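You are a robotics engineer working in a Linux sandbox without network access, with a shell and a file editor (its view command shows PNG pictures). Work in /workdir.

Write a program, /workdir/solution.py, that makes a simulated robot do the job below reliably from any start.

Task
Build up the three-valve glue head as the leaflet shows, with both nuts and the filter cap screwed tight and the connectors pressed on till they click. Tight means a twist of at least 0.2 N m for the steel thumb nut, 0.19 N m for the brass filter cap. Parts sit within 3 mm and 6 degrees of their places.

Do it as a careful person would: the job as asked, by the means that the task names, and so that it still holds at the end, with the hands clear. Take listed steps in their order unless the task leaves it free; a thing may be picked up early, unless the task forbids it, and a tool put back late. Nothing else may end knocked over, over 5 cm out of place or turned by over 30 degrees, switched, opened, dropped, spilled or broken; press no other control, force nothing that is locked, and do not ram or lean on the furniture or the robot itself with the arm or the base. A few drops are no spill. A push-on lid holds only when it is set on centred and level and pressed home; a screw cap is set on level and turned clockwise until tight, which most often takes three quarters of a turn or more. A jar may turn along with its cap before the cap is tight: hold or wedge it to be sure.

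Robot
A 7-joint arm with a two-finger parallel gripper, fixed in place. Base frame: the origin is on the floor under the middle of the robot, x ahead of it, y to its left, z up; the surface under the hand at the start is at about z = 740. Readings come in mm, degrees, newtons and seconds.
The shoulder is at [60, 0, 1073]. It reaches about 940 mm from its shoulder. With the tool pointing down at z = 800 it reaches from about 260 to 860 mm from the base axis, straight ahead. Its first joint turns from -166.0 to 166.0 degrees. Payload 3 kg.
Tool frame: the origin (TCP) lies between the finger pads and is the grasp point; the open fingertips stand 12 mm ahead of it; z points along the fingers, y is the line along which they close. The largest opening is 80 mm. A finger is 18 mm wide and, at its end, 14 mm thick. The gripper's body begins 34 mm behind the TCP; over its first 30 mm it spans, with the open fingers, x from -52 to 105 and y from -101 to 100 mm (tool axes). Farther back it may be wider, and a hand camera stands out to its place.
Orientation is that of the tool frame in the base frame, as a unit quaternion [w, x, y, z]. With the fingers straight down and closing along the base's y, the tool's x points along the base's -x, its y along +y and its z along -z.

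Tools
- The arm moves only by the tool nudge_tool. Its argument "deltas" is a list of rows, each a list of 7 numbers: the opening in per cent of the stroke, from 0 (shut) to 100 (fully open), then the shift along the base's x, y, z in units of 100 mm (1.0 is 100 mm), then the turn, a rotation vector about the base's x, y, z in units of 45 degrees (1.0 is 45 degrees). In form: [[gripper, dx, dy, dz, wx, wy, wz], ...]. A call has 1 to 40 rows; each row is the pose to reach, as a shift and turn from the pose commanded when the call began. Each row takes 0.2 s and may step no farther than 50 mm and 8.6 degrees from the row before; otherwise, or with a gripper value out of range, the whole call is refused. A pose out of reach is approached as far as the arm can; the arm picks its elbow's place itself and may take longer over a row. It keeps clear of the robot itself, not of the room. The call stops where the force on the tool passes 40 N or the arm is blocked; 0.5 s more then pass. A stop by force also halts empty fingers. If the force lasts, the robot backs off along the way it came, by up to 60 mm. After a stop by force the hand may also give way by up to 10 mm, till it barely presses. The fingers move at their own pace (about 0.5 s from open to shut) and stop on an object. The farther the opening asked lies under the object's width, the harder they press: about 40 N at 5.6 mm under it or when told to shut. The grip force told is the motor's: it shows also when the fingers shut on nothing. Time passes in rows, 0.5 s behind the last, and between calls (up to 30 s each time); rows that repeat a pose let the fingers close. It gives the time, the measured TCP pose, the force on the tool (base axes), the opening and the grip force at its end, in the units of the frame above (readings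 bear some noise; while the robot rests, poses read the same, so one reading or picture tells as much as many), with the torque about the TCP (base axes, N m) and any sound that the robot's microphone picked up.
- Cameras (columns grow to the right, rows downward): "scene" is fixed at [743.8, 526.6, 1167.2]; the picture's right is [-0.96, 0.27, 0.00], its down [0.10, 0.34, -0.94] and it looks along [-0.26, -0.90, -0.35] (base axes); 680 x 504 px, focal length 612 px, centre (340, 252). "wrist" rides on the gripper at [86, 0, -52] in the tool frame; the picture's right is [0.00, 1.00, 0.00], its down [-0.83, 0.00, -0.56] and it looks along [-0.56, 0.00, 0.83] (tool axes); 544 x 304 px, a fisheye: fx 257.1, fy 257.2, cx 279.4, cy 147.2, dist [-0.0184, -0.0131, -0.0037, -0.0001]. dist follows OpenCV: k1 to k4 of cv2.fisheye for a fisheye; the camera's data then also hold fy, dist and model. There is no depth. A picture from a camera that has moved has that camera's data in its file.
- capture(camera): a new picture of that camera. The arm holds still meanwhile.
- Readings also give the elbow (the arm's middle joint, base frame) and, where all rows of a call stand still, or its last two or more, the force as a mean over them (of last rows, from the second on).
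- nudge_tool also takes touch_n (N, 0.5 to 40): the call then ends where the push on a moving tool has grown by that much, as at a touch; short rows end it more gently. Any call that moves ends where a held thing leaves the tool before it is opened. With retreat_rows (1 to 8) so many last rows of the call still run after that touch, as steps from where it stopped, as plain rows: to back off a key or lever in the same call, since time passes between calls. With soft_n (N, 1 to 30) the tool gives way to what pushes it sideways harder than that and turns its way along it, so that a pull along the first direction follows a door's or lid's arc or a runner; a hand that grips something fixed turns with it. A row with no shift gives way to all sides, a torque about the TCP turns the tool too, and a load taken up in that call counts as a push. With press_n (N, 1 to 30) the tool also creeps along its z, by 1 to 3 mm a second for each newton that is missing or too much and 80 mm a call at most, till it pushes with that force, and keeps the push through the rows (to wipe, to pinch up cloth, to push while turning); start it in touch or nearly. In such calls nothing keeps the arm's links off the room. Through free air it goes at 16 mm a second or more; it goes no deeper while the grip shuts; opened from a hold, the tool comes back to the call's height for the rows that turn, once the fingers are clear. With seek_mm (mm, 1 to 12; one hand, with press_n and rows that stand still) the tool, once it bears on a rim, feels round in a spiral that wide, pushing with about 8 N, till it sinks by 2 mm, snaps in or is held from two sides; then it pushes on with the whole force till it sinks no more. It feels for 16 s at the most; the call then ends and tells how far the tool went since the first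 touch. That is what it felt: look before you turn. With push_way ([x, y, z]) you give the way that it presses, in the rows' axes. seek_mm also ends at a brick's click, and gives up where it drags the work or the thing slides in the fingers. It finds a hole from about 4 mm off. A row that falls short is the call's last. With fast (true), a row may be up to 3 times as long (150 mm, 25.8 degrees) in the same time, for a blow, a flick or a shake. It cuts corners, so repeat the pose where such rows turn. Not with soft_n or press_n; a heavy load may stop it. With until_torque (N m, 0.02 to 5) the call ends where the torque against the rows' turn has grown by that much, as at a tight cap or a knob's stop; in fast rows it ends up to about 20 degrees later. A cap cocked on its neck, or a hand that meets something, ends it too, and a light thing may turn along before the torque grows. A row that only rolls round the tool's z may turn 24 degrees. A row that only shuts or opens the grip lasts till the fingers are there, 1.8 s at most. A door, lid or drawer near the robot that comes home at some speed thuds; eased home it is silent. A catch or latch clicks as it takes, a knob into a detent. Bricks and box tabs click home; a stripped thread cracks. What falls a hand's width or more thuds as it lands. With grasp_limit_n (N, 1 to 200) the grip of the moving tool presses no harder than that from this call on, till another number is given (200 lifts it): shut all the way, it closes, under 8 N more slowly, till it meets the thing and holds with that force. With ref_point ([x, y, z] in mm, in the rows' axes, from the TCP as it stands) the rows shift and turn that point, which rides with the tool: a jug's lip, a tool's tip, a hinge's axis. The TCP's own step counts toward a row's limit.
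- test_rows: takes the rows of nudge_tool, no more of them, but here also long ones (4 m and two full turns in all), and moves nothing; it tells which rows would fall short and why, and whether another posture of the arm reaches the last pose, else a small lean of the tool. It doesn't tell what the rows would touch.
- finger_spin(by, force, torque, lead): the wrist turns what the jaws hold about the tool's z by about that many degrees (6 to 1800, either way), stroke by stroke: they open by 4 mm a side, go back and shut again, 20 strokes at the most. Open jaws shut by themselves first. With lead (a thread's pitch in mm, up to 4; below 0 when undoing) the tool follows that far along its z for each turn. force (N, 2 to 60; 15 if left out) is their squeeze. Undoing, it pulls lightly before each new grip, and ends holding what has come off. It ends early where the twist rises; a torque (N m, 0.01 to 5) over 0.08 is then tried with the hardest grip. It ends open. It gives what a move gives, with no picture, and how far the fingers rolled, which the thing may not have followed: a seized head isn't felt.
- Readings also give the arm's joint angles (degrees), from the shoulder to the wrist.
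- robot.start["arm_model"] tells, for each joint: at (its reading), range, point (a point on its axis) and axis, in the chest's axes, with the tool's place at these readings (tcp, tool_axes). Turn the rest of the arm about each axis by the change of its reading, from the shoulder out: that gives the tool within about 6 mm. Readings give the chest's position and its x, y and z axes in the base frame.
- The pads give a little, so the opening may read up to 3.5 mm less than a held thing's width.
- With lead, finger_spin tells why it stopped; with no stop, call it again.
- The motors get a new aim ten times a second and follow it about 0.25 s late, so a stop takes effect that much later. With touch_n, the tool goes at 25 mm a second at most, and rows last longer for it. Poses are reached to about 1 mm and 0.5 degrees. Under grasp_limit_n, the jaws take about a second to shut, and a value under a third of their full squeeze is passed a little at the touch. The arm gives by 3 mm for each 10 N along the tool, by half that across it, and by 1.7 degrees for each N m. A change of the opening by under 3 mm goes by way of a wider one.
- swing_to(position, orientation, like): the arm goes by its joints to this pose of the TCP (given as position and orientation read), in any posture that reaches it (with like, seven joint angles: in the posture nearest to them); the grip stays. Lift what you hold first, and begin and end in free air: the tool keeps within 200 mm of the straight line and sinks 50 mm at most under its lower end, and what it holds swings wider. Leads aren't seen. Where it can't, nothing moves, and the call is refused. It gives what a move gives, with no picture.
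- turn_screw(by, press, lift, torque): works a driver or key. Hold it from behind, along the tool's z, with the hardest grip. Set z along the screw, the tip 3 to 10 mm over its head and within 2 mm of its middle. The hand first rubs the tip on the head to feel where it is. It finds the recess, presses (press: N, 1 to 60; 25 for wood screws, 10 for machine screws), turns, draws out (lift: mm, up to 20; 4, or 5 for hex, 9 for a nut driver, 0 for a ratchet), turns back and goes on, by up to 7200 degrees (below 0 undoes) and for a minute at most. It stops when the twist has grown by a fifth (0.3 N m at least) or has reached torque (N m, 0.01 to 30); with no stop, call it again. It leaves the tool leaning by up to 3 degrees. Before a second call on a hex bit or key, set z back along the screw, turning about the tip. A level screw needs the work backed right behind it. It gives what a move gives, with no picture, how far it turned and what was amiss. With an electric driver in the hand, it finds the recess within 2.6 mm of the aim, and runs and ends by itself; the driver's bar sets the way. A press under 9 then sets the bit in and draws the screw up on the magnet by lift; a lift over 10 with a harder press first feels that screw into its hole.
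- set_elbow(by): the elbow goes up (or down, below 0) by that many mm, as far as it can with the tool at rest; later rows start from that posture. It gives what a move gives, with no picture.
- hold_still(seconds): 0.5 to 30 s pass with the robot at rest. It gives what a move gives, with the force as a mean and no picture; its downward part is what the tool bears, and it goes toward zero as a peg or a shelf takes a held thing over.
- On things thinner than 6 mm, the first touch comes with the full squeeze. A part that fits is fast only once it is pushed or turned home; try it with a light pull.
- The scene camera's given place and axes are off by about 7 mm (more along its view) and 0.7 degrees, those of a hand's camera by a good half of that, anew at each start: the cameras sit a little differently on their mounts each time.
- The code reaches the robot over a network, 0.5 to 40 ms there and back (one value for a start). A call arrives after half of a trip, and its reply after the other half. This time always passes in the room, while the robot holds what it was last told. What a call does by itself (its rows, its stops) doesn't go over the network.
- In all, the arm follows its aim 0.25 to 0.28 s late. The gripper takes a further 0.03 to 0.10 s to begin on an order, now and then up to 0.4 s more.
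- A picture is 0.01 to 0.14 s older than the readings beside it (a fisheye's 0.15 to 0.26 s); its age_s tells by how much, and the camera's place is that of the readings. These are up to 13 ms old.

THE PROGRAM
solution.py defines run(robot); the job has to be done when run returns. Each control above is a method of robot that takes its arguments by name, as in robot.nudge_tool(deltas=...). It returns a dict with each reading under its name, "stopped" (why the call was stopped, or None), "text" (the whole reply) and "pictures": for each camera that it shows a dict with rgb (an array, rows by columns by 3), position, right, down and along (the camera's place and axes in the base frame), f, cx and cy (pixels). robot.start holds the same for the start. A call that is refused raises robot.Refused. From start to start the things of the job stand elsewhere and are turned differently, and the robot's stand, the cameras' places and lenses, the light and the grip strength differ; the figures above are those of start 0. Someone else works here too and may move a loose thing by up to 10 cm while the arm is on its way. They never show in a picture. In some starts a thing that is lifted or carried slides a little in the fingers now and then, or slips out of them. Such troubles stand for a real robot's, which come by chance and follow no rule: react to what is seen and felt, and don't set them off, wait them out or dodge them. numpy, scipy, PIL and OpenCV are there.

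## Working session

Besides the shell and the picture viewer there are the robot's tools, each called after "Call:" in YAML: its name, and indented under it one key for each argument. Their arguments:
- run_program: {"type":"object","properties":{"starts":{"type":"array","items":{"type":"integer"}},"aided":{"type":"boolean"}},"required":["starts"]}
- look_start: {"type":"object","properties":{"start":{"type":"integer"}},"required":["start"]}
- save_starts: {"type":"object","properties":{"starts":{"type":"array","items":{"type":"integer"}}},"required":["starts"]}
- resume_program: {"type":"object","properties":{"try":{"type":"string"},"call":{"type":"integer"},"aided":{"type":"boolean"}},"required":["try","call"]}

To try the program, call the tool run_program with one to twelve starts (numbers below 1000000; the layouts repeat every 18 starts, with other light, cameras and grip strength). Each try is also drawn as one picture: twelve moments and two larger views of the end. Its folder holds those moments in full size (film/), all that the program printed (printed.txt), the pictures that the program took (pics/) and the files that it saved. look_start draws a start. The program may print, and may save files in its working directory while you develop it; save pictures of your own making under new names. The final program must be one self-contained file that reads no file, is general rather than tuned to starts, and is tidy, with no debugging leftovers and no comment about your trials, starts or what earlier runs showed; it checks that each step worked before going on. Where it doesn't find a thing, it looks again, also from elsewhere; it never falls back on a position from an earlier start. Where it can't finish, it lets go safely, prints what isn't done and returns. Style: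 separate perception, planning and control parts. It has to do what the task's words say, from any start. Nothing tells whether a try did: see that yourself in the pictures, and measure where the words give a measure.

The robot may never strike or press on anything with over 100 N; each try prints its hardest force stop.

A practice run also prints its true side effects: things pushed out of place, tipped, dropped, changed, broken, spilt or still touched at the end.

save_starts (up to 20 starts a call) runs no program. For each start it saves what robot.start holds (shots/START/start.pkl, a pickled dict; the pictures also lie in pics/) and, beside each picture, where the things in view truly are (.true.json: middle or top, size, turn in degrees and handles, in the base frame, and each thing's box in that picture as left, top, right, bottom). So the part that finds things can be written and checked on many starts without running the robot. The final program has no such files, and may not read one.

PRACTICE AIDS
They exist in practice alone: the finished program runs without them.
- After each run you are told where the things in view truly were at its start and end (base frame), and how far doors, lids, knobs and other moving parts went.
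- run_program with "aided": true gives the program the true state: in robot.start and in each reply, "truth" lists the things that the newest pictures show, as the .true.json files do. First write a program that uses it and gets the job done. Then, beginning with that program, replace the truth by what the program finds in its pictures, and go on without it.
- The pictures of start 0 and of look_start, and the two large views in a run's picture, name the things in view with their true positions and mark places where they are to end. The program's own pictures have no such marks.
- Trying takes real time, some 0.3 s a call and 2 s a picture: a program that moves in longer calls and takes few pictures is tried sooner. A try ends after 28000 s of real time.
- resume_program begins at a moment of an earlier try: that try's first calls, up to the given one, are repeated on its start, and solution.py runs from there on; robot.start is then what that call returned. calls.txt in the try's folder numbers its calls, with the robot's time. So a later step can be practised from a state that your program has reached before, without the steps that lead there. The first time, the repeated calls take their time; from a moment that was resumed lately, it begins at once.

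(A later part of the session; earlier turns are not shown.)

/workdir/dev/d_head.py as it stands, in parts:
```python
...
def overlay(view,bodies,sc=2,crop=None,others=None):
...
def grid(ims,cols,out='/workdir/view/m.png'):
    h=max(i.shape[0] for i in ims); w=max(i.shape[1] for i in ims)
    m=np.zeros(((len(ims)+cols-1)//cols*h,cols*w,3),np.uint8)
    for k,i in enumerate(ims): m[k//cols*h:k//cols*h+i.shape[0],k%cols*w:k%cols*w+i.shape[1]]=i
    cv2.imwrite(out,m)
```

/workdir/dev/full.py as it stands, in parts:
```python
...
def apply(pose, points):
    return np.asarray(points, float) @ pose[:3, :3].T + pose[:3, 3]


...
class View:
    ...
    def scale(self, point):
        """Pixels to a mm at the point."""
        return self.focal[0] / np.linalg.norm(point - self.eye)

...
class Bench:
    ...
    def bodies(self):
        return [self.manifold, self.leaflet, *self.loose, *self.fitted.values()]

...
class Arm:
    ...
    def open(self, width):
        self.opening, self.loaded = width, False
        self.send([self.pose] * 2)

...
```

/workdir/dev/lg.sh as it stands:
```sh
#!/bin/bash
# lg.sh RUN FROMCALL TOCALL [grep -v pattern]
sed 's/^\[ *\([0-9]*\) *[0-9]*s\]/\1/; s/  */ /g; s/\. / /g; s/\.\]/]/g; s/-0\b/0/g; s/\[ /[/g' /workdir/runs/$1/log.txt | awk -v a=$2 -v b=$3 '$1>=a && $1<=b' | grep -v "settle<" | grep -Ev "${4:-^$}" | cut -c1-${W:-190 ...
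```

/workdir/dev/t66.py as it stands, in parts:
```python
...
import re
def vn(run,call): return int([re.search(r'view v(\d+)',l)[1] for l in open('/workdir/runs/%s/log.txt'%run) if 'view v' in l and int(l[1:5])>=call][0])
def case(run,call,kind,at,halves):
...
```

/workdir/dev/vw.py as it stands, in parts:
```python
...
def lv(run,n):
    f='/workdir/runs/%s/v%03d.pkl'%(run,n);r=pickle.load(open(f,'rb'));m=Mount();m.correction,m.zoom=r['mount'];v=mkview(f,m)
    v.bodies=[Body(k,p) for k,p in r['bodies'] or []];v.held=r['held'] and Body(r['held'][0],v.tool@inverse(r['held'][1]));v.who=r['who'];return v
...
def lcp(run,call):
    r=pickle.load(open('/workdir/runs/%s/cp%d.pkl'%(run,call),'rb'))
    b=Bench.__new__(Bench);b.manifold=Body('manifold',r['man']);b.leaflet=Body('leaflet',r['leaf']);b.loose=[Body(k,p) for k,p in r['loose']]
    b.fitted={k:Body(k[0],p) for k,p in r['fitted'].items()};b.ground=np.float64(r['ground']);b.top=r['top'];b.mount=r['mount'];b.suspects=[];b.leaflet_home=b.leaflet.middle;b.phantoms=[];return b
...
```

Call:
run_program:
  starts: [83,84,85,86,87,88,89,90]
  aided: true

```text
start 83: the program ran to its end; ended at 714 s after 433 calls; force stops 0; side effects: none; picture: runs/038_start83/film.png
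truly, at the start (base frame, mm): small blue seal middle [897.0, 131.0, 744.0], turned 98.0 degrees; plunger needle middle [622.0, 232.0, 769.0], turned -113.0 degrees; core tube middle [744.0, 37.0, 766.0], turned 74.0 degrees; black valve coil middle [361.0, -352.0, 757.0], turned -89.0 degrees; small blue seal middle [419.0, 137.0, 744.0], turned -132.0 degrees; plunger needle middle [605.0, 191.0, 769.0], turned -113.0 degrees; core tube middle [717.0, -83.0, 766.0], turned 179.0 degrees; black valve coil middle [470.0, -254.0, 757.0], turned -91.0 degrees; small blue seal middle [780.0, 113.0, 744.0], turned 134.0 degrees; plunger needle middle [587.0, 149.0, 769.0], turned -113.0 degrees; core tube middle [500.0, -191.0, 766.0], turned -82.0 degrees; black valve coil middle [626.0, -579.0, 757.0], turned -129.0 degrees; red clamp bar middle [708.0, 225.0, 745.0], turned 111.0 degrees; short filter screen middle [489.0, -72.0, 763.0], turned 151.0 degrees; grey connector middle [646.0, 73.0, 752.0], turned 180.0 degrees; grey connector middle [743.0, -184.0, 752.0], turned 56.0 degrees
truly, at the end (base frame, mm): small blue seal middle [589.0, -153.0, 800.0], turned -89.0 degrees; plunger needle middle [590.0, -88.0, 811.0], turned -115.0 degrees; core tube middle [744.0, 37.0, 766.0], turned 74.0 degrees; black valve coil middle [361.0, -352.0, 757.0], turned -89.0 degrees; small blue seal middle [590.0, -23.0, 800.0], turned -126.0 degrees; plunger needle middle [670.0, -29.0, 746.0], turned 54.0 degrees; core tube middle [717.0, -83.0, 766.0], turned 179.0 degrees; black valve coil middle [470.0, -254.0, 757.0], turned -91.0 degrees; small blue seal middle [590.0, -87.0, 800.0], turned 130.0 degrees; plunger needle middle [591.0, -23.0, 811.0], turned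 -115.0 degrees; core tube middle [500.0, -191.0, 766.0], turned -82.0 degrees; black valve coil middle [626.0, -579.0, 757.0], turned -129.0 degrees; red clamp bar middle [708.0, 225.0, 745.0], turned 111.0 degrees; short filter screen middle [489.0, -72.0, 763.0], turned 151.0 degrees; grey connector middle [646.0, 73.0, 752.0], turned 180.0 degrees; grey connector middle [743.0, -184.0, 752.0], turned 56.0 degrees
seal 1: let go on purpose
seal 2: let go on purpose
seal 2: it is not to be seen where it was
seal 2: it has slid in the fingers
plunger needle 3: let go on purpose
plunger needle 3: it is not to be seen where it was
plunger needle 3: the hand cannot get round it as it lies
plunger needle 3: it is not to be seen where it was
Giving up: rehearsal ended.
Not fitted: plunger needle 3, core tube 1, core tube 2, core tube 3, valve coil 1, valve coil 2, valve coil 3, clamp bar, thumb nut 1, thumb nut 2, connector 1, connector 2, connector 3, filter screen, filter cap.

start 84: the program ran to its end; ended at 4406 s after 2430 calls; force stops 0; side effects: none; picture: runs/038_start84/film.png
truly, at the start (base frame, mm): small blue seal middle [785.0, -258.0, 744.0], turned -169.0 degrees; plunger needle middle [709.0, -128.0, 769.0], turned -98.0 degrees; core tube middle [728.0, -37.0, 766.0], turned -30.0 degrees; black valve coil middle [495.0, -434.0, 757.0], turned 108.0 degrees; small blue seal middle [544.0, -155.0, 744.0], turned -10.0 degrees; plunger needle middle [703.0, -173.0, 769.0], turned -98.0 degrees; core tube middle [494.0, -88.0, 766.0], turned -66.0 degrees; black valve coil middle [313.0, -634.0, 757.0], turned -87.0 degrees; small blue seal middle [842.0, -355.0, 744.0], turned -96.0 degrees; plunger needle middle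 [697.0, -217.0, 769.0], turned -98.0 degrees; core tube middle [423.0, -171.0, 766.0], turned -118.0 degrees; black valve coil middle [201.0, -535.0, 757.0], turned -14.0 degrees; red clamp bar middle [639.0, -393.0, 745.0], turned -127.0 degrees; short filter screen middle [583.0, -498.0, 763.0], turned 127.0 degrees; grey connector middle [411.0, -582.0, 752.0], turned -76.0 degrees; grey connector middle [351.0, -751.0, 752.0], turned 172.0 degrees
truly, at the end (base frame, mm): small blue seal middle [542.0, -293.0, 800.0], turned 178.0 degrees; core tube middle [542.0, -291.0, 829.0], turned -61.0 degrees; black valve coil middle [442.0, -375.0, 827.0], turned -135.0 degrees; black valve coil middle [533.0, -282.0, 827.0], turned -135.0 degrees; small blue seal middle [450.0, -384.0, 800.0], turned 59.0 degrees; core tube middle [451.0, -384.0, 829.0], turned -137.0 degrees; black valve coil middle [487.0, -329.0, 827.0], turned -135.0 degrees; red clamp bar middle [496.0, -338.0, 849.0], turned -135.0 degrees; short filter screen middle [403.0, -431.0, 807.0], turned 14.0 degrees; grey connector middle [426.0, -359.0, 832.0], turned -135.0 degrees; grey connector middle [471.0, -313.0, 832.0], turned -135.0 degrees; grey connector middle [517.0, -265.0, 832.0], turned -136.0 degrees; steel thumb nut middle [519.0, -315.0, 861.0], turned 8.0 degrees; steel thumb nut middle [473.0, -361.0, 861.0], turned -50.0 degrees; brass filter cap middle [274.0, -577.0, 761.0], turned 34.0 degrees
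seal 1: let go on purpose
plunger needle 3: let go on purpose
core tube 2: let go on purpose
valve coil 1: it does not sit right
thumb nut 1: let go on purpose
thumb nut 2: let go on purpose
connector 1: let go on purpose
connector 2: the part slipped out of the fingers
connector 3: the fingers closed to 21.9 mm
connector 3: let go on purpose
connector 3: it is not to be seen where it was
filter screen: let go on purpose
filter screen: it is not to be seen where it was
filter cap: let go on purpose
Giving up: filter cap could not be fitted.
Not fitted: filter cap.

start 85: the program ran to its end; ended at 2548 s after 1582 calls; force stops 0; side effects: none; picture: runs/038_start85/film.png
truly, at the start (base frame, mm): small blue seal middle [542.0, 322.0, 744.0], turned 63.0 degrees; plunger needle middle [722.0, 401.0, 769.0], turned -87.0 degrees; core tube middle [642.0, 35.0, 766.0], turned 9.0 degrees; black valve coil middle [779.0, -245.0, 757.0], turned -140.0 degrees; small blue seal middle [509.0, 441.0, 744.0], turned 112.0 degrees; plunger needle middle [724.0, 356.0, 769.0], turned -87.0 degrees; core tube middle [457.0, 166.0, 766.0], turned 10.0 degrees; black valve coil middle [475.0, 46.0, 757.0], turned 1.0 degrees; small blue seal middle [514.0, 195.0, 744.0], turned 145.0 degrees; plunger needle middle [726.0, 311.0, 769.0], turned -87.0 degrees; core tube middle [669.0, 305.0, 766.0], turned 91.0 degrees; black valve coil middle [613.0, -141.0, 757.0], turned -132.0 degrees; red clamp bar middle [714.0, 106.0, 745.0], turned 87.0 degrees; short filter screen middle [667.0, -253.0, 763.0], turned 95.0 degrees; grey connector middle [645.0, -306.0, 752.0], turned -17.0 degrees; grey connector middle [534.0, -218.0, 752.0], turned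 -106.0 degrees
truly, at the end (base frame, mm): black valve coil middle [578.0, 111.0, 827.0], turned -90.0 degrees; small blue seal middle [590.0, 177.0, 800.0], turned 129.0 degrees; black valve coil middle [577.0, 48.0, 827.0], turned -90.0 degrees; small blue seal middle [590.0, 47.0, 800.0], turned -78.0 degrees; core tube middle [590.0, 48.0, 829.0], turned -77.0 degrees; black valve coil middle [577.0, 177.0, 827.0], turned -90.0 degrees; red clamp bar middle [590.0, 111.0, 849.0], turned 90.0 degrees; short filter screen middle [591.0, -19.0, 807.0], turned 107.0 degrees; grey connector middle [554.0, 177.0, 833.0], turned -90.0 degrees; grey connector middle [554.0, 48.0, 832.0], turned -91.0 degrees; grey connector middle [555.0, 111.0, 832.0], turned -90.0 degrees; steel thumb nut middle [590.0, 80.0, 861.0], turned 124.0 degrees; steel thumb nut middle [590.0, 145.0, 861.0], turned -30.0 degrees; brass filter cap middle [593.0, -212.0, 761.0], turned 45.0 degrees; leaflet middle [889.0, 53.0, 873.0], turned -91.0 degrees
plunger needle 1: it has slid in the fingers
plunger needle 3: it has slid in the fingers
core tube 1: let go on purpose
core tube 2: let go on purpose
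core tube 3: let go on purpose
connector 1: let go on purpose
connector 1: it has slid in the fingers
connector 2: it has slid in the fingers
filter cap: let go on purpose
filter cap: it does not go onto its seat
filter cap: it does not go onto its seat
filter cap: it does not go onto its seat
filter cap: it does not go onto its seat
filter cap: the part slipped out of the fingers
filter cap: the part slipped out of the fingers
filter cap: it does not go onto its seat
filter cap: it does not go onto its seat
filter cap: it does not go onto its seat
filter cap: it does not go onto its seat
filter cap: it does not go onto its seat
filter cap: it does not go onto its seat
filter cap: it does not go onto its seat
Giving up: filter cap could not be fitted.
Not fitted: filter cap.

start 86: the program ran to its end; ended at 806 s after 475 calls; force stops 0; side effects: none; picture: runs/038_start86/film.png
truly, at the start (base frame, mm): small blue seal middle [397.0, 129.0, 744.0], turned 140.0 degrees; plunger needle middle [636.0, 279.0, 769.0], turned -110.0 degrees; core tube middle [679.0, 374.0, 766.0], turned -65.0 degrees; black valve coil middle [443.0, -283.0, 757.0], turned -82.0 degrees; small blue seal middle [458.0, 215.0, 744.0], turned 9.0 degrees; plunger needle middle [621.0, 237.0, 769.0], turned -110.0 degrees; core tube middle [710.0, 129.0, 766.0], turned -41.0 degrees; black valve coil middle [649.0, -452.0, 757.0], turned -176.0 degrees; small blue seal middle [462.0, -45.0, 744.0], turned 99.0 degrees; plunger needle middle [606.0, 194.0, 769.0], turned -110.0 degrees; core tube middle [710.0, 280.0, 766.0], turned 161.0 degrees; black valve coil middle [397.0, -141.0, 757.0], turned -35.0 degrees; red clamp bar middle [716.0, -28.0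, 745.0], turned -86.0 degrees; short filter screen middle [804.0, -305.0, 763.0], turned -134.0 degrees; grey connector middle [513.0, -91.0, 752.0], turned -14.0 degrees; grey connector middle [721.0, -270.0, 752.0], turned 124.0 degrees
truly, at the end (base frame, mm): small blue seal middle [590.0, -53.0, 800.0], turned 24.0 degrees; core tube middle [591.0, 12.0, 829.0], turned -94.0 degrees; black valve coil middle [476.0, 9.0, 755.0], turned 58.0 degrees; small blue seal middle [590.0, 76.0, 800.0], turned 24.0 degrees; core tube middle [590.0, -54.0, 829.0], turned -57.0 degrees; black valve coil middle [577.0, 76.0, 827.0], turned -90.0 degrees; small blue seal middle [590.0, 12.0, 800.0], turned 110.0 degrees; core tube middle [590.0, 76.0, 829.0], turned 146.0 degrees; black valve coil middle [578.0, 13.0, 827.0], turned -90.0 degrees; red clamp bar middle [716.0, -28.0, 745.0], turned -86.0 degrees; short filter screen middle [804.0, -305.0, 763.0], turned -134.0 degrees; grey connector middle [513.0, -91.0, 752.0], turned -14.0 degrees; grey connector middle [721.0, -270.0, 752.0], turned 124.0 degrees; grey connector middle [623.0, -324.0, 752.0], turned 104.0 degrees; steel thumb nut middle [799.0, -368.0, 747.0], turned -148.0 degrees; steel thumb nut middle [569.0, -219.0, 747.0], turned -146.0 degrees
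valve coil 2: let go on purpose
valve coil 3: none is in sight
Giving up: rehearsal ended.
Not fitted: valve coil 3, clamp bar, thumb nut 1, thumb nut 2, connector 1, connector 2, connector 3, filter screen, filter cap.

start 87: the program ran to its end; ended at 2214 s after 1498 calls; force stops 0; side effects: none; picture: runs/038_start87/film.png
truly, at the start (base frame, mm): small blue seal middle [899.0, 240.0, 744.0], turned -114.0 degrees; plunger needle middle [645.0, 323.0, 769.0], turned -73.0 degrees; core tube middle [512.0, -39.0, 766.0], turned -141.0 degrees; black valve coil middle [438.0, -45.0, 757.0], turned -73.0 degrees; small blue seal middle [481.0, 96.0, 744.0], turned 83.0 degrees; plunger needle middle [658.0, 279.0, 769.0], turned -73.0 degrees; core tube middle [420.0, 218.0, 766.0], turned 133.0 degrees; black valve coil middle [722.0, -298.0, 757.0], turned 174.0 degrees; small blue seal middle [506.0, 281.0, 744.0], turned 136.0 degrees; plunger needle middle [671.0, 236.0, 769.0], turned -73.0 degrees; core tube middle [759.0, 266.0, 766.0], turned -123.0 degrees; black valve coil middle [721.0, -185.0, 757.0], turned -104.0 degrees; red clamp bar middle [708.0, 83.0, 745.0], turned -127.0 degrees; short filter screen middle [650.0, -194.0, 763.0], turned -77.0 degrees; grey connector middle [594.0, -224.0, 752.0], turned -13.0 degrees; grey connector middle [457.0, -190.0, 752.0], turned -132.0 degrees
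truly, at the end (base frame, mm): black valve coil middle [577.0, 12.0, 827.0], turned -90.0 degrees; core tube middle [590.0, -53.0, 829.0], turned 79.0 degrees; black valve coil middle [576.0, 77.0, 827.0], turned -89.0 degrees; small blue seal middle [590.0, 77.0, 800.0], turned 132.0 degrees; black valve coil middle [577.0, -53.0, 827.0], turned -89.0 degrees; red clamp bar middle [590.0, 12.0, 849.0], turned -90.0 degrees; grey connector middle [554.0, 12.0, 832.0], turned -90.0 degrees; grey connector middle [553.0, 76.0, 832.0], turned -89.0 degrees; grey connector middle [554.0, -54.0, 832.0], turned -89.0 degrees; steel thumb nut middle [590.0, 45.0, 861.0], turned -41.0 degrees; steel thumb nut middle [590.0, -20.0, 861.0], turned -141.0 degrees; brass filter cap middle [590.0, -120.0, 817.0], turned -95.0 degrees; leaflet middle [912.0, -17.0, 873.0], turned -97.0 degrees
seal 2: let go on purpose
plunger needle 1: let go on purpose
plunger needle 3: it is not to be seen where it was
core tube 2: let go on purpose
valve coil 2: let go on purpose
valve coil 3: let go on purpose
valve coil 3: it stands otherwise than it seemed from afar
valve coil 3: it stands otherwise than it seemed from afar
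valve coil 3: it stands otherwise than it seemed from afar
valve coil 3: it is not to be seen where it was
clamp bar: let go on purpose
clamp bar: it has slid in the fingers
thumb nut 1: let go on purpose
thumb nut 2: let go on purpose
connector 1: let go on purpose
connector 2: let go on purpose
The glue head is built up.

start 88: the program ran to its end; ended at 1943 s after 1356 calls; force stops 0; side effects: none; picture: runs/038_start88/film.png
truly, at the start (base frame, mm): small blue seal middle [232.0, 678.0, 744.0], turned -108.0 degrees; plunger needle middle [393.0, 744.0, 769.0], turned -71.0 degrees; core tube middle [560.0, 530.0, 766.0], turned 52.0 degrees; black valve coil middle [658.0, 280.0, 757.0], turned 128.0 degrees; small blue seal middle [374.0, 483.0, 744.0], turned -9.0 degrees; plunger needle middle [408.0, 702.0, 769.0], turned -71.0 degrees; core tube middle [541.0, 659.0, 766.0], turned -50.0 degrees; black valve coil middle [689.0, 451.0, 757.0], turned -19.0 degrees; small blue seal middle [240.0, 491.0, 744.0], turned -103.0 degrees; plunger needle middle [423.0, 659.0, 769.0], turned -71.0 degrees; core tube middle [312.0, 534.0, 766.0], turned -131.0 degrees; black valve coil middle [658.0, 106.0, 757.0], turned -72.0 degrees; red clamp bar middle [608.0, 552.0, 745.0], turned -43.0 degrees; short filter screen middle [702.0, 371.0, 763.0], turned -77.0 degrees; grey connector middle [525.0, 299.0, 752.0], turned 35.0 degrees; grey connector middle [417.0, 381.0, 752.0], turned 128.0 degrees
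truly, at the end (base frame, mm): small blue seal middle [469.0, 508.0, 800.0], turned -118.0 degrees; black valve coil middle [507.0, 451.0, 827.0], turned -45.0 degrees; core tube middle [561.0, 415.0, 829.0], turned -112.0 degrees; black valve coil middle [552.0, 406.0, 827.0], turned -45.0 degrees; core tube middle [468.0, 507.0, 829.0], turned -145.0 degrees; black valve coil middle [459.0, 497.0, 827.0], turned -45.0 degrees; red clamp bar middle [516.0, 461.0, 849.0], turned -45.0 degrees; grey connector middle [536.0, 389.0, 832.0], turned -45.0 degrees; grey connector middle [491.0, 435.0, 832.0], turned -44.0 degrees; grey connector middle [442.0, 481.0, 832.0], turned -45.0 degrees; steel thumb nut middle [492.0, 484.0, 861.0], turned -160.0 degrees; steel thumb nut middle [538.0, 438.0, 861.0], turned -138.0 degrees; brass filter cap middle [608.0, 368.0, 817.0], turned 90.0 degrees; leaflet middle [757.0, 661.0, 873.0], turned -46.0 degrees
seal 1: let go on purpose
plunger needle 3: let go on purpose
core tube 1: let go on purpose
core tube 2: let go on purpose
core tube 3: let go on purpose
valve coil 1: let go on purpose
valve coil 2: let go on purpose
valve coil 3: let go on purpose
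thumb nut 2: let go on purpose
connector 1: let go on purpose
connector 2: let go on purpose
filter screen: let go on purpose
The glue head is built up.

start 89: the program ran to its end; ended at 3153 s after 1802 calls; force stops 0; side effects: none; picture: runs/038_start89/film.png
truly, at the start (base frame, mm): small blue seal middle [441.0, 323.0, 744.0], turned -94.0 degrees; plunger needle middle [308.0, 653.0, 769.0], turned -44.0 degrees; core tube middle [557.0, 543.0, 766.0], turned -60.0 degrees; black valve coil middle [465.0, 222.0, 757.0], turned 60.0 degrees; small blue seal middle [306.0, 753.0, 744.0], turned -149.0 degrees; plunger needle middle [341.0, 622.0, 769.0], turned -44.0 degrees; core tube middle [355.0, 776.0, 766.0], turned -49.0 degrees; black valve coil middle [552.0, 204.0, 757.0], turned -44.0 degrees; small blue seal middle [340.0, 457.0, 744.0], turned -22.0 degrees; plunger needle middle [374.0, 591.0, 769.0], turned -44.0 degrees; core tube middle [346.0, 537.0, 766.0], turned -170.0 degrees; black valve coil middle [481.0, 103.0, 757.0], turned 139.0 degrees; red clamp bar middle [614.0, 474.0, 745.0], turned 72.0 degrees; short filter screen middle [400.0, 374.0, 763.0], turned 1.0 degrees; grey connector middle [671.0, 286.0, 752.0], turned -61.0 degrees; grey connector middle [849.0, 275.0, 752.0], turned 131.0 degrees
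truly, at the end (base frame, mm): small blue seal middle [480.0, 425.0, 800.0], turned -73.0 degrees; core tube middle [479.0, 426.0, 829.0], turned -114.0 degrees; black valve coil middle [516.0, 371.0, 827.0], turned -45.0 degrees; small blue seal middle [525.0, 380.0, 800.0], turned -32.0 degrees; core tube middle [525.0, 380.0, 829.0], turned -62.0 degrees; black valve coil middle [424.0, 463.0, 827.0], turned -44.0 degrees; small blue seal middle [434.0, 472.0, 800.0], turned -3.0 degrees; core tube middle [433.0, 472.0, 829.0], turned -180.0 degrees; black valve coil middle [470.0, 417.0, 827.0], turned -45.0 degrees; red clamp bar middle [479.0, 425.0, 849.0], turned 135.0 degrees; short filter screen middle [572.0, 332.0, 807.0], turned 6.0 degrees; grey connector middle [408.0, 446.0, 832.0], turned -45.0 degrees; grey connector middle [500.0, 355.0, 832.0], turned -45.0 degrees; grey connector middle [453.0, 401.0, 832.0], turned -45.0 degrees; steel thumb nut middle [502.0, 403.0, 861.0], turned 86.0 degrees; steel thumb nut middle [456.0, 449.0, 861.0], turned 64.0 degrees
core tube 2: let go on purpose
core tube 3: let go on purpose
valve coil 3: let go on purpose
thumb nut 2: let go on purpose
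thumb nut 2: it is not to be seen where it was
thumb nut 2: it has slid in the fingers
connector 3: let go on purpose
filter cap: let go on purpose
filter cap: it does not go onto its seat
filter cap: it does not go onto its seat
filter cap: it does not go onto its seat
filter cap: it does not go onto its seat
Giving up: filter cap could not be fitted.
Not fitted: filter cap.

start 90: the program ran to its end; ended at 3933 s after 2217 calls; force stops 1, the hardest at 40 N; side effects: none; picture: runs/038_start90/film.png
truly, at the start (base frame, mm): small blue seal middle [692.0, -70.0, 744.0], turned 132.0 degrees; plunger needle middle [780.0, -203.0, 769.0], turned -127.0 degrees; core tube middle [529.0, -101.0, 766.0], turned 118.0 degrees; black valve coil middle [258.0, -564.0, 757.0], turned 138.0 degrees; small blue seal middle [612.0, -310.0, 744.0], turned -180.0 degrees; plunger needle middle [752.0, -239.0, 769.0], turned -127.0 degrees; core tube middle [684.0, -208.0, 766.0], turned 31.0 degrees; black valve coil middle [283.0, -696.0, 757.0], turned 52.0 degrees; small blue seal middle [742.0, -37.0, 744.0], turned 156.0 degrees; plunger needle middle [725.0, -274.0, 769.0], turned -127.0 degrees; core tube middle [422.0, -202.0, 766.0], turned -174.0 degrees; black valve coil middle [100.0, -513.0, 757.0], turned 112.0 degrees; red clamp bar middle [615.0, -411.0, 745.0], turned -141.0 degrees; short filter screen middle [409.0, -290.0, 763.0], turned -26.0 degrees; grey connector middle [443.0, -589.0, 752.0], turned 120.0 degrees; grey connector middle [207.0, -543.0, 752.0], turned -24.0 degrees
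truly, at the end (base frame, mm): small blue seal middle [543.0, -292.0, 800.0], turned 139.0 degrees; core tube middle [542.0, -292.0, 829.0], turned 97.0 degrees; black valve coil middle [533.0, -283.0, 827.0], turned -134.0 degrees; small blue seal middle [451.0, -384.0, 800.0], turned 70.0 degrees; black valve coil middle [441.0, -375.0, 827.0], turned -134.0 degrees; black valve coil middle [487.0, -329.0, 827.0], turned -135.0 degrees; red clamp bar middle [496.0, -338.0, 849.0], turned -135.0 degrees; short filter screen middle [403.0, -432.0, 807.0], turned -100.0 degrees; grey connector middle [471.0, -313.0, 832.0], turned -135.0 degrees; grey connector middle [517.0, -267.0, 832.0], turned -134.0 degrees; grey connector middle [425.0, -359.0, 832.0], turned -134.0 degrees; steel thumb nut middle [473.0, -361.0, 861.0], turned 25.0 degrees; steel thumb nut middle [519.0, -315.0, 861.0], turned -15.0 degrees; brass filter cap middle [195.0, -403.0, 761.0], turned -41.0 degrees
seal 1: let go on purpose
seal 1: the part slipped out of the fingers
core tube 1: let go on purpose
core tube 2: let go on purpose
valve coil 1: it has slid in the fingers
valve coil 1: it does not sit right
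valve coil 3: let go on purpose
valve coil 3: it does not sit right
clamp bar: let go on purpose
thumb nut 2: let go on purpose
thumb nut 2: it is not to be seen where it was
filter screen: let go on purpose
filter cap: let go on purpose
filter cap: the part slipped out of the fingers
Giving up: filter cap could not be fitted.
Not fitted: filter cap.
```

```bash
cd /workdir/dev; for r in 84 85 89 90; do echo == $r; c=$(grep "DROP cap" ../runs/038_start$r/log.txt | sed 's/^\[ *\([0-9]*\).*/\1/'); W=175 ./lg.sh 038_start$r $c $((c+230)) "follow<|view v|CHECKP|candidates (rack|seal)" | grep -E "DROP|PLAN|TROUBLE|candidates cap|confirm take|slide|SHOVE" | head -15; done
```

```text
== 84
1494 DROP cap [187 23 119]
1494 TROUBLE cap 0 let go on purpose
1505 candidates cap [('0.65', array([294., 22., 22]), 180), ('0.64', array([293., 21., 22]), 0)]
1514 SHOVE ('cap', array([305., 18., 43]), 'by', array([35., -20., 0]), array([0., 0., 47]), 0) False
1533 candidates cap [('0.69', array([295., 27., 22]), 180), ('0.62', array([295., 27., 22]), 0)]
1542 SHOVE ('cap', array([299., 16., 43]), 'by', array([35., -20., 0]), array([0., 0., 68]), 0) False
1559 candidates cap [('0.69', array([294., 28., 22]), 180), ('0.61', array([294., 29., 22]), 0)]
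1568 SHOVE ('cap', array([294., 28., 43]), 'by', array([35., -20., 0]), array([0., 0., 59]), 0) False
1586 candidates cap [('0.66', array([300., 29., 22]), 180), ('0.62', array([300., 30., 22]), 0), ('0.29', array([297., 30., 20]), 90)]
1595 SHOVE ('cap', array([304., 18., 43]), 'by', array([35., -20., 0]), array([0., 0., 37]), 0) False
1614 candidates cap [('0.70', array([299., 30., 22]), 180), ('0.59', array([299., 31., 22]), 0), ('0.29', array([297., 31., 20]), 90)]
1623 SHOVE ('cap', array([303., 19., 43]), 'by', array([35., -20., 0]), array([0., 0., 28]), 0) False
1644 candidates cap [('0.64', array([299., 31., 22]), 180), ('0.58', array([299., 32., 22]), 0)]
1653 SHOVE ('cap', array([303., 20., 43]), 'by', array([35., -20., 0]), array([0., 0., 18]), 0) False
1671 candidates cap [('0.71', array([298., 31., 22]), 180), ('0.55', array([298., 32., 22]), 0), ('0.31', array([296., 32., 20]), 90)]
== 85
1011 DROP cap [139 17 141]
1011 TROUBLE cap 0 let go on purpose
1031 candidates cap [('0.48', array([149., 170., 20]), 90)]
1031 PLAN cap at [149 170 20] tilt 90: roll -4 lean 5 cant 0 op 56 c 8 -> roll -35 lean 5 cant 0 op 56 c 353 TABLE
1036 confirm take cap [149 170 20] True 0.30(0.28) 
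1059 candidates cap [('0.51', array([329., 27., 20]), 90)]
1059 PLAN cap at [329 27 20] tilt 90: roll -35 lean 45 cant 0 op 56 c 28 -> roll -83 lean 40 cant 0 op 56 c 242 TABLE
1064 confirm take cap [329 27 20] True 0.45(0.40) 
1087 candidates cap [('0.59', array([333., 6., 21]), 0), ('0.59', array([334., 6., 21]), 180)]
1087 PLAN cap at [333 6 21] tilt 0: roll -47 lean 0 cant 0 op 56 c 0 -> roll -147 lean 0 cant 0 op 48 c 2 seat
1091 confirm take cap [333 7 21] True 0.51(0.42) 
1098 slide cap None 
1101 TROUBLE cap 0 it does not go onto its seat
1104 slide cap None 
1107 TROUBLE cap 0 it does not go onto its seat
== 89
995 DROP cap [148 135 101]
995 TROUBLE cap 0 let go on purpose
1006 candidates cap [('0.54', array([177., 184., 20]), 90)]
1006 PLAN cap at [177 184 20] tilt 90: roll 51 lean 16 cant 5 op 56 c 73 -> roll -76 lean 55 cant 0 op 56 c 293 TABLE
1012 confirm take cap [177 185 20] True 0.52(0.43) 
1034 candidates cap [('0.64', array([314., -69., 22]), 180), ('0.63', array([313., -69., 22]), 0), ('0.31', array([311., -68., 20]), 90)]
1043 SHOVE ('cap', array([302., -73., 43]), 'by', array([10., -17., 0]), array([0., 0., -90]), 0) False
1061 candidates cap [('0.69', array([314., -69., 22]), 180), ('0.65', array([313., -69., 22]), 0)]
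1070 SHOVE ('cap', array([303., -73., 43]), 'by', array([10., -17., 0]), array([0., 0., -140]), 0) False
1090 candidates cap [('0.67', array([317., -73., 22]), 180), ('0.63', array([316., -73., 22]), 0)]
1099 SHOVE ('cap', array([306., -77., 43]), 'by', array([10., -17., 0]), array([0., 0., -150]), 0) False
1118 candidates cap [('0.65', array([320., -78., 22]), 180), ('0.58', array([320., -77., 22]), 0)]
1127 SHOVE ('cap', array([332., -82., 43]), 'by', array([17., -10., 0]), array([0., 0., -92]), 0) False
1147 candidates cap [('0.69', array([323., -78., 22]), 180), ('0.63', array([321., -79., 22]), 0), ('0.31', array([320., -79., 20]), 90)]
1156 SHOVE ('cap', array([334., -83., 43]), 'by', array([-10., -17., 0]), array([0., 0., -143]), 0) False
== 90
1273 DROP cap [132 -72 110]
1273 TROUBLE cap 0 let go on purpose
1287 candidates cap [('0.75', array([172., -191., 22]), 0), ('0.73', array([173., -188., 22]), 180), ('0.46', array([172., -190., 20]), 90), ('0.39', array([171., -194., 20]),
1287 PLAN cap at [172 -191 22] tilt 0: roll -46 lean 0 cant 0 op 56 c 4 -> roll -152 lean 0 cant 0 op 48 c 1 seat
1292 confirm take cap [173 -190 22] True 0.49(0.47) 
1298 TROUBLE cap 0 the part slipped out of the fingers
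1313 candidates cap [('0.68', array([186., -176., 22]), 180), ('0.61', array([186., -175., 22]), 0)]
1325 SHOVE ('cap', array([190., -164., 43]), 'by', array([80., 0., 0]), array([0., 0., -8]), 1) False
1345 candidates cap [('0.71', array([190., -175., 22]), 180), ('0.60', array([190., -175., 22]), 0), ('0.30', array([188., -175., 20]), 90)]
1357 SHOVE ('cap', array([194., -164., 43]), 'by', array([80., 0., 0]), array([0., 0., 62]), 1) False
1374 candidates cap [('0.70', array([186., -176., 22]), 180), ('0.62', array([187., -175., 22]), 0)]
1383 SHOVE ('cap', array([190., -164., 43]), 'by', array([80., 0., 0]), array([0., 0., 22]), 1) False
1400 candidates cap [('0.69', array([193., -176., 22]), 180), ('0.63', array([193., -175., 22]), 0), ('0.32', array([191., -176., 20]), 90)]
1409 SHOVE ('cap', array([197., -187., 43]), 'by', array([69., 40., 0]), array([3., 1., 0]), 2) False
1426 candidates cap [('0.71', array([201., -167., 22]), 180), ('0.63', array([201., -167., 22]), 0)]
```

```bash
cd /workdir/dev; cat > t79.py <<'E'
__name__='x';exec(open('vw.py').read())
import re
def views_between(run,a,b):
    return [int(m[2]) for m in (re.match(r'\[ *(\d+).*view v(\d+)',l) for l in open('/workdir/runs/%s/log.txt'%run)) if m and a<=int(m[1])<=b]
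if __name__=='x' and len(sys.argv)>1 and sys.argv[1]=='go':
    ims=[]
    for run,a,b,p in (('038_start84',1495,1505,(294,22,22)),('038_start85',1022,1036,(149,170,20)),('038_start85',1050,1064,(329,27,20)),('038_start85',1078,1098,(333,6,21)),('038_start89',996,1012,(177,184,20)),('038_start90',1274,1292,(172,-191,22))):
        B=lcp(run,0) if 0 else None;N=views_between(run,a,b)[-5:];row=[]
        for n in N:
            v=lv(run,n);c=v.held.middle if v.held else apply(v.bodies[0].pose,p);h=int(34*v.scale(c));im=overlay(v,[],3,(c,h));im=cv2.resize(im,(230,230));cv2.putText(im,run[-2:]+' %d'%n,(3,14),0,.5,(0,255,255),1);row.append(im)
        ims+=row+[np.zeros((230,230,3),np.uint8)]*(5-len(row))
    grid(ims,5)
E
python3 t79.py go
```

```text
(no output)
```

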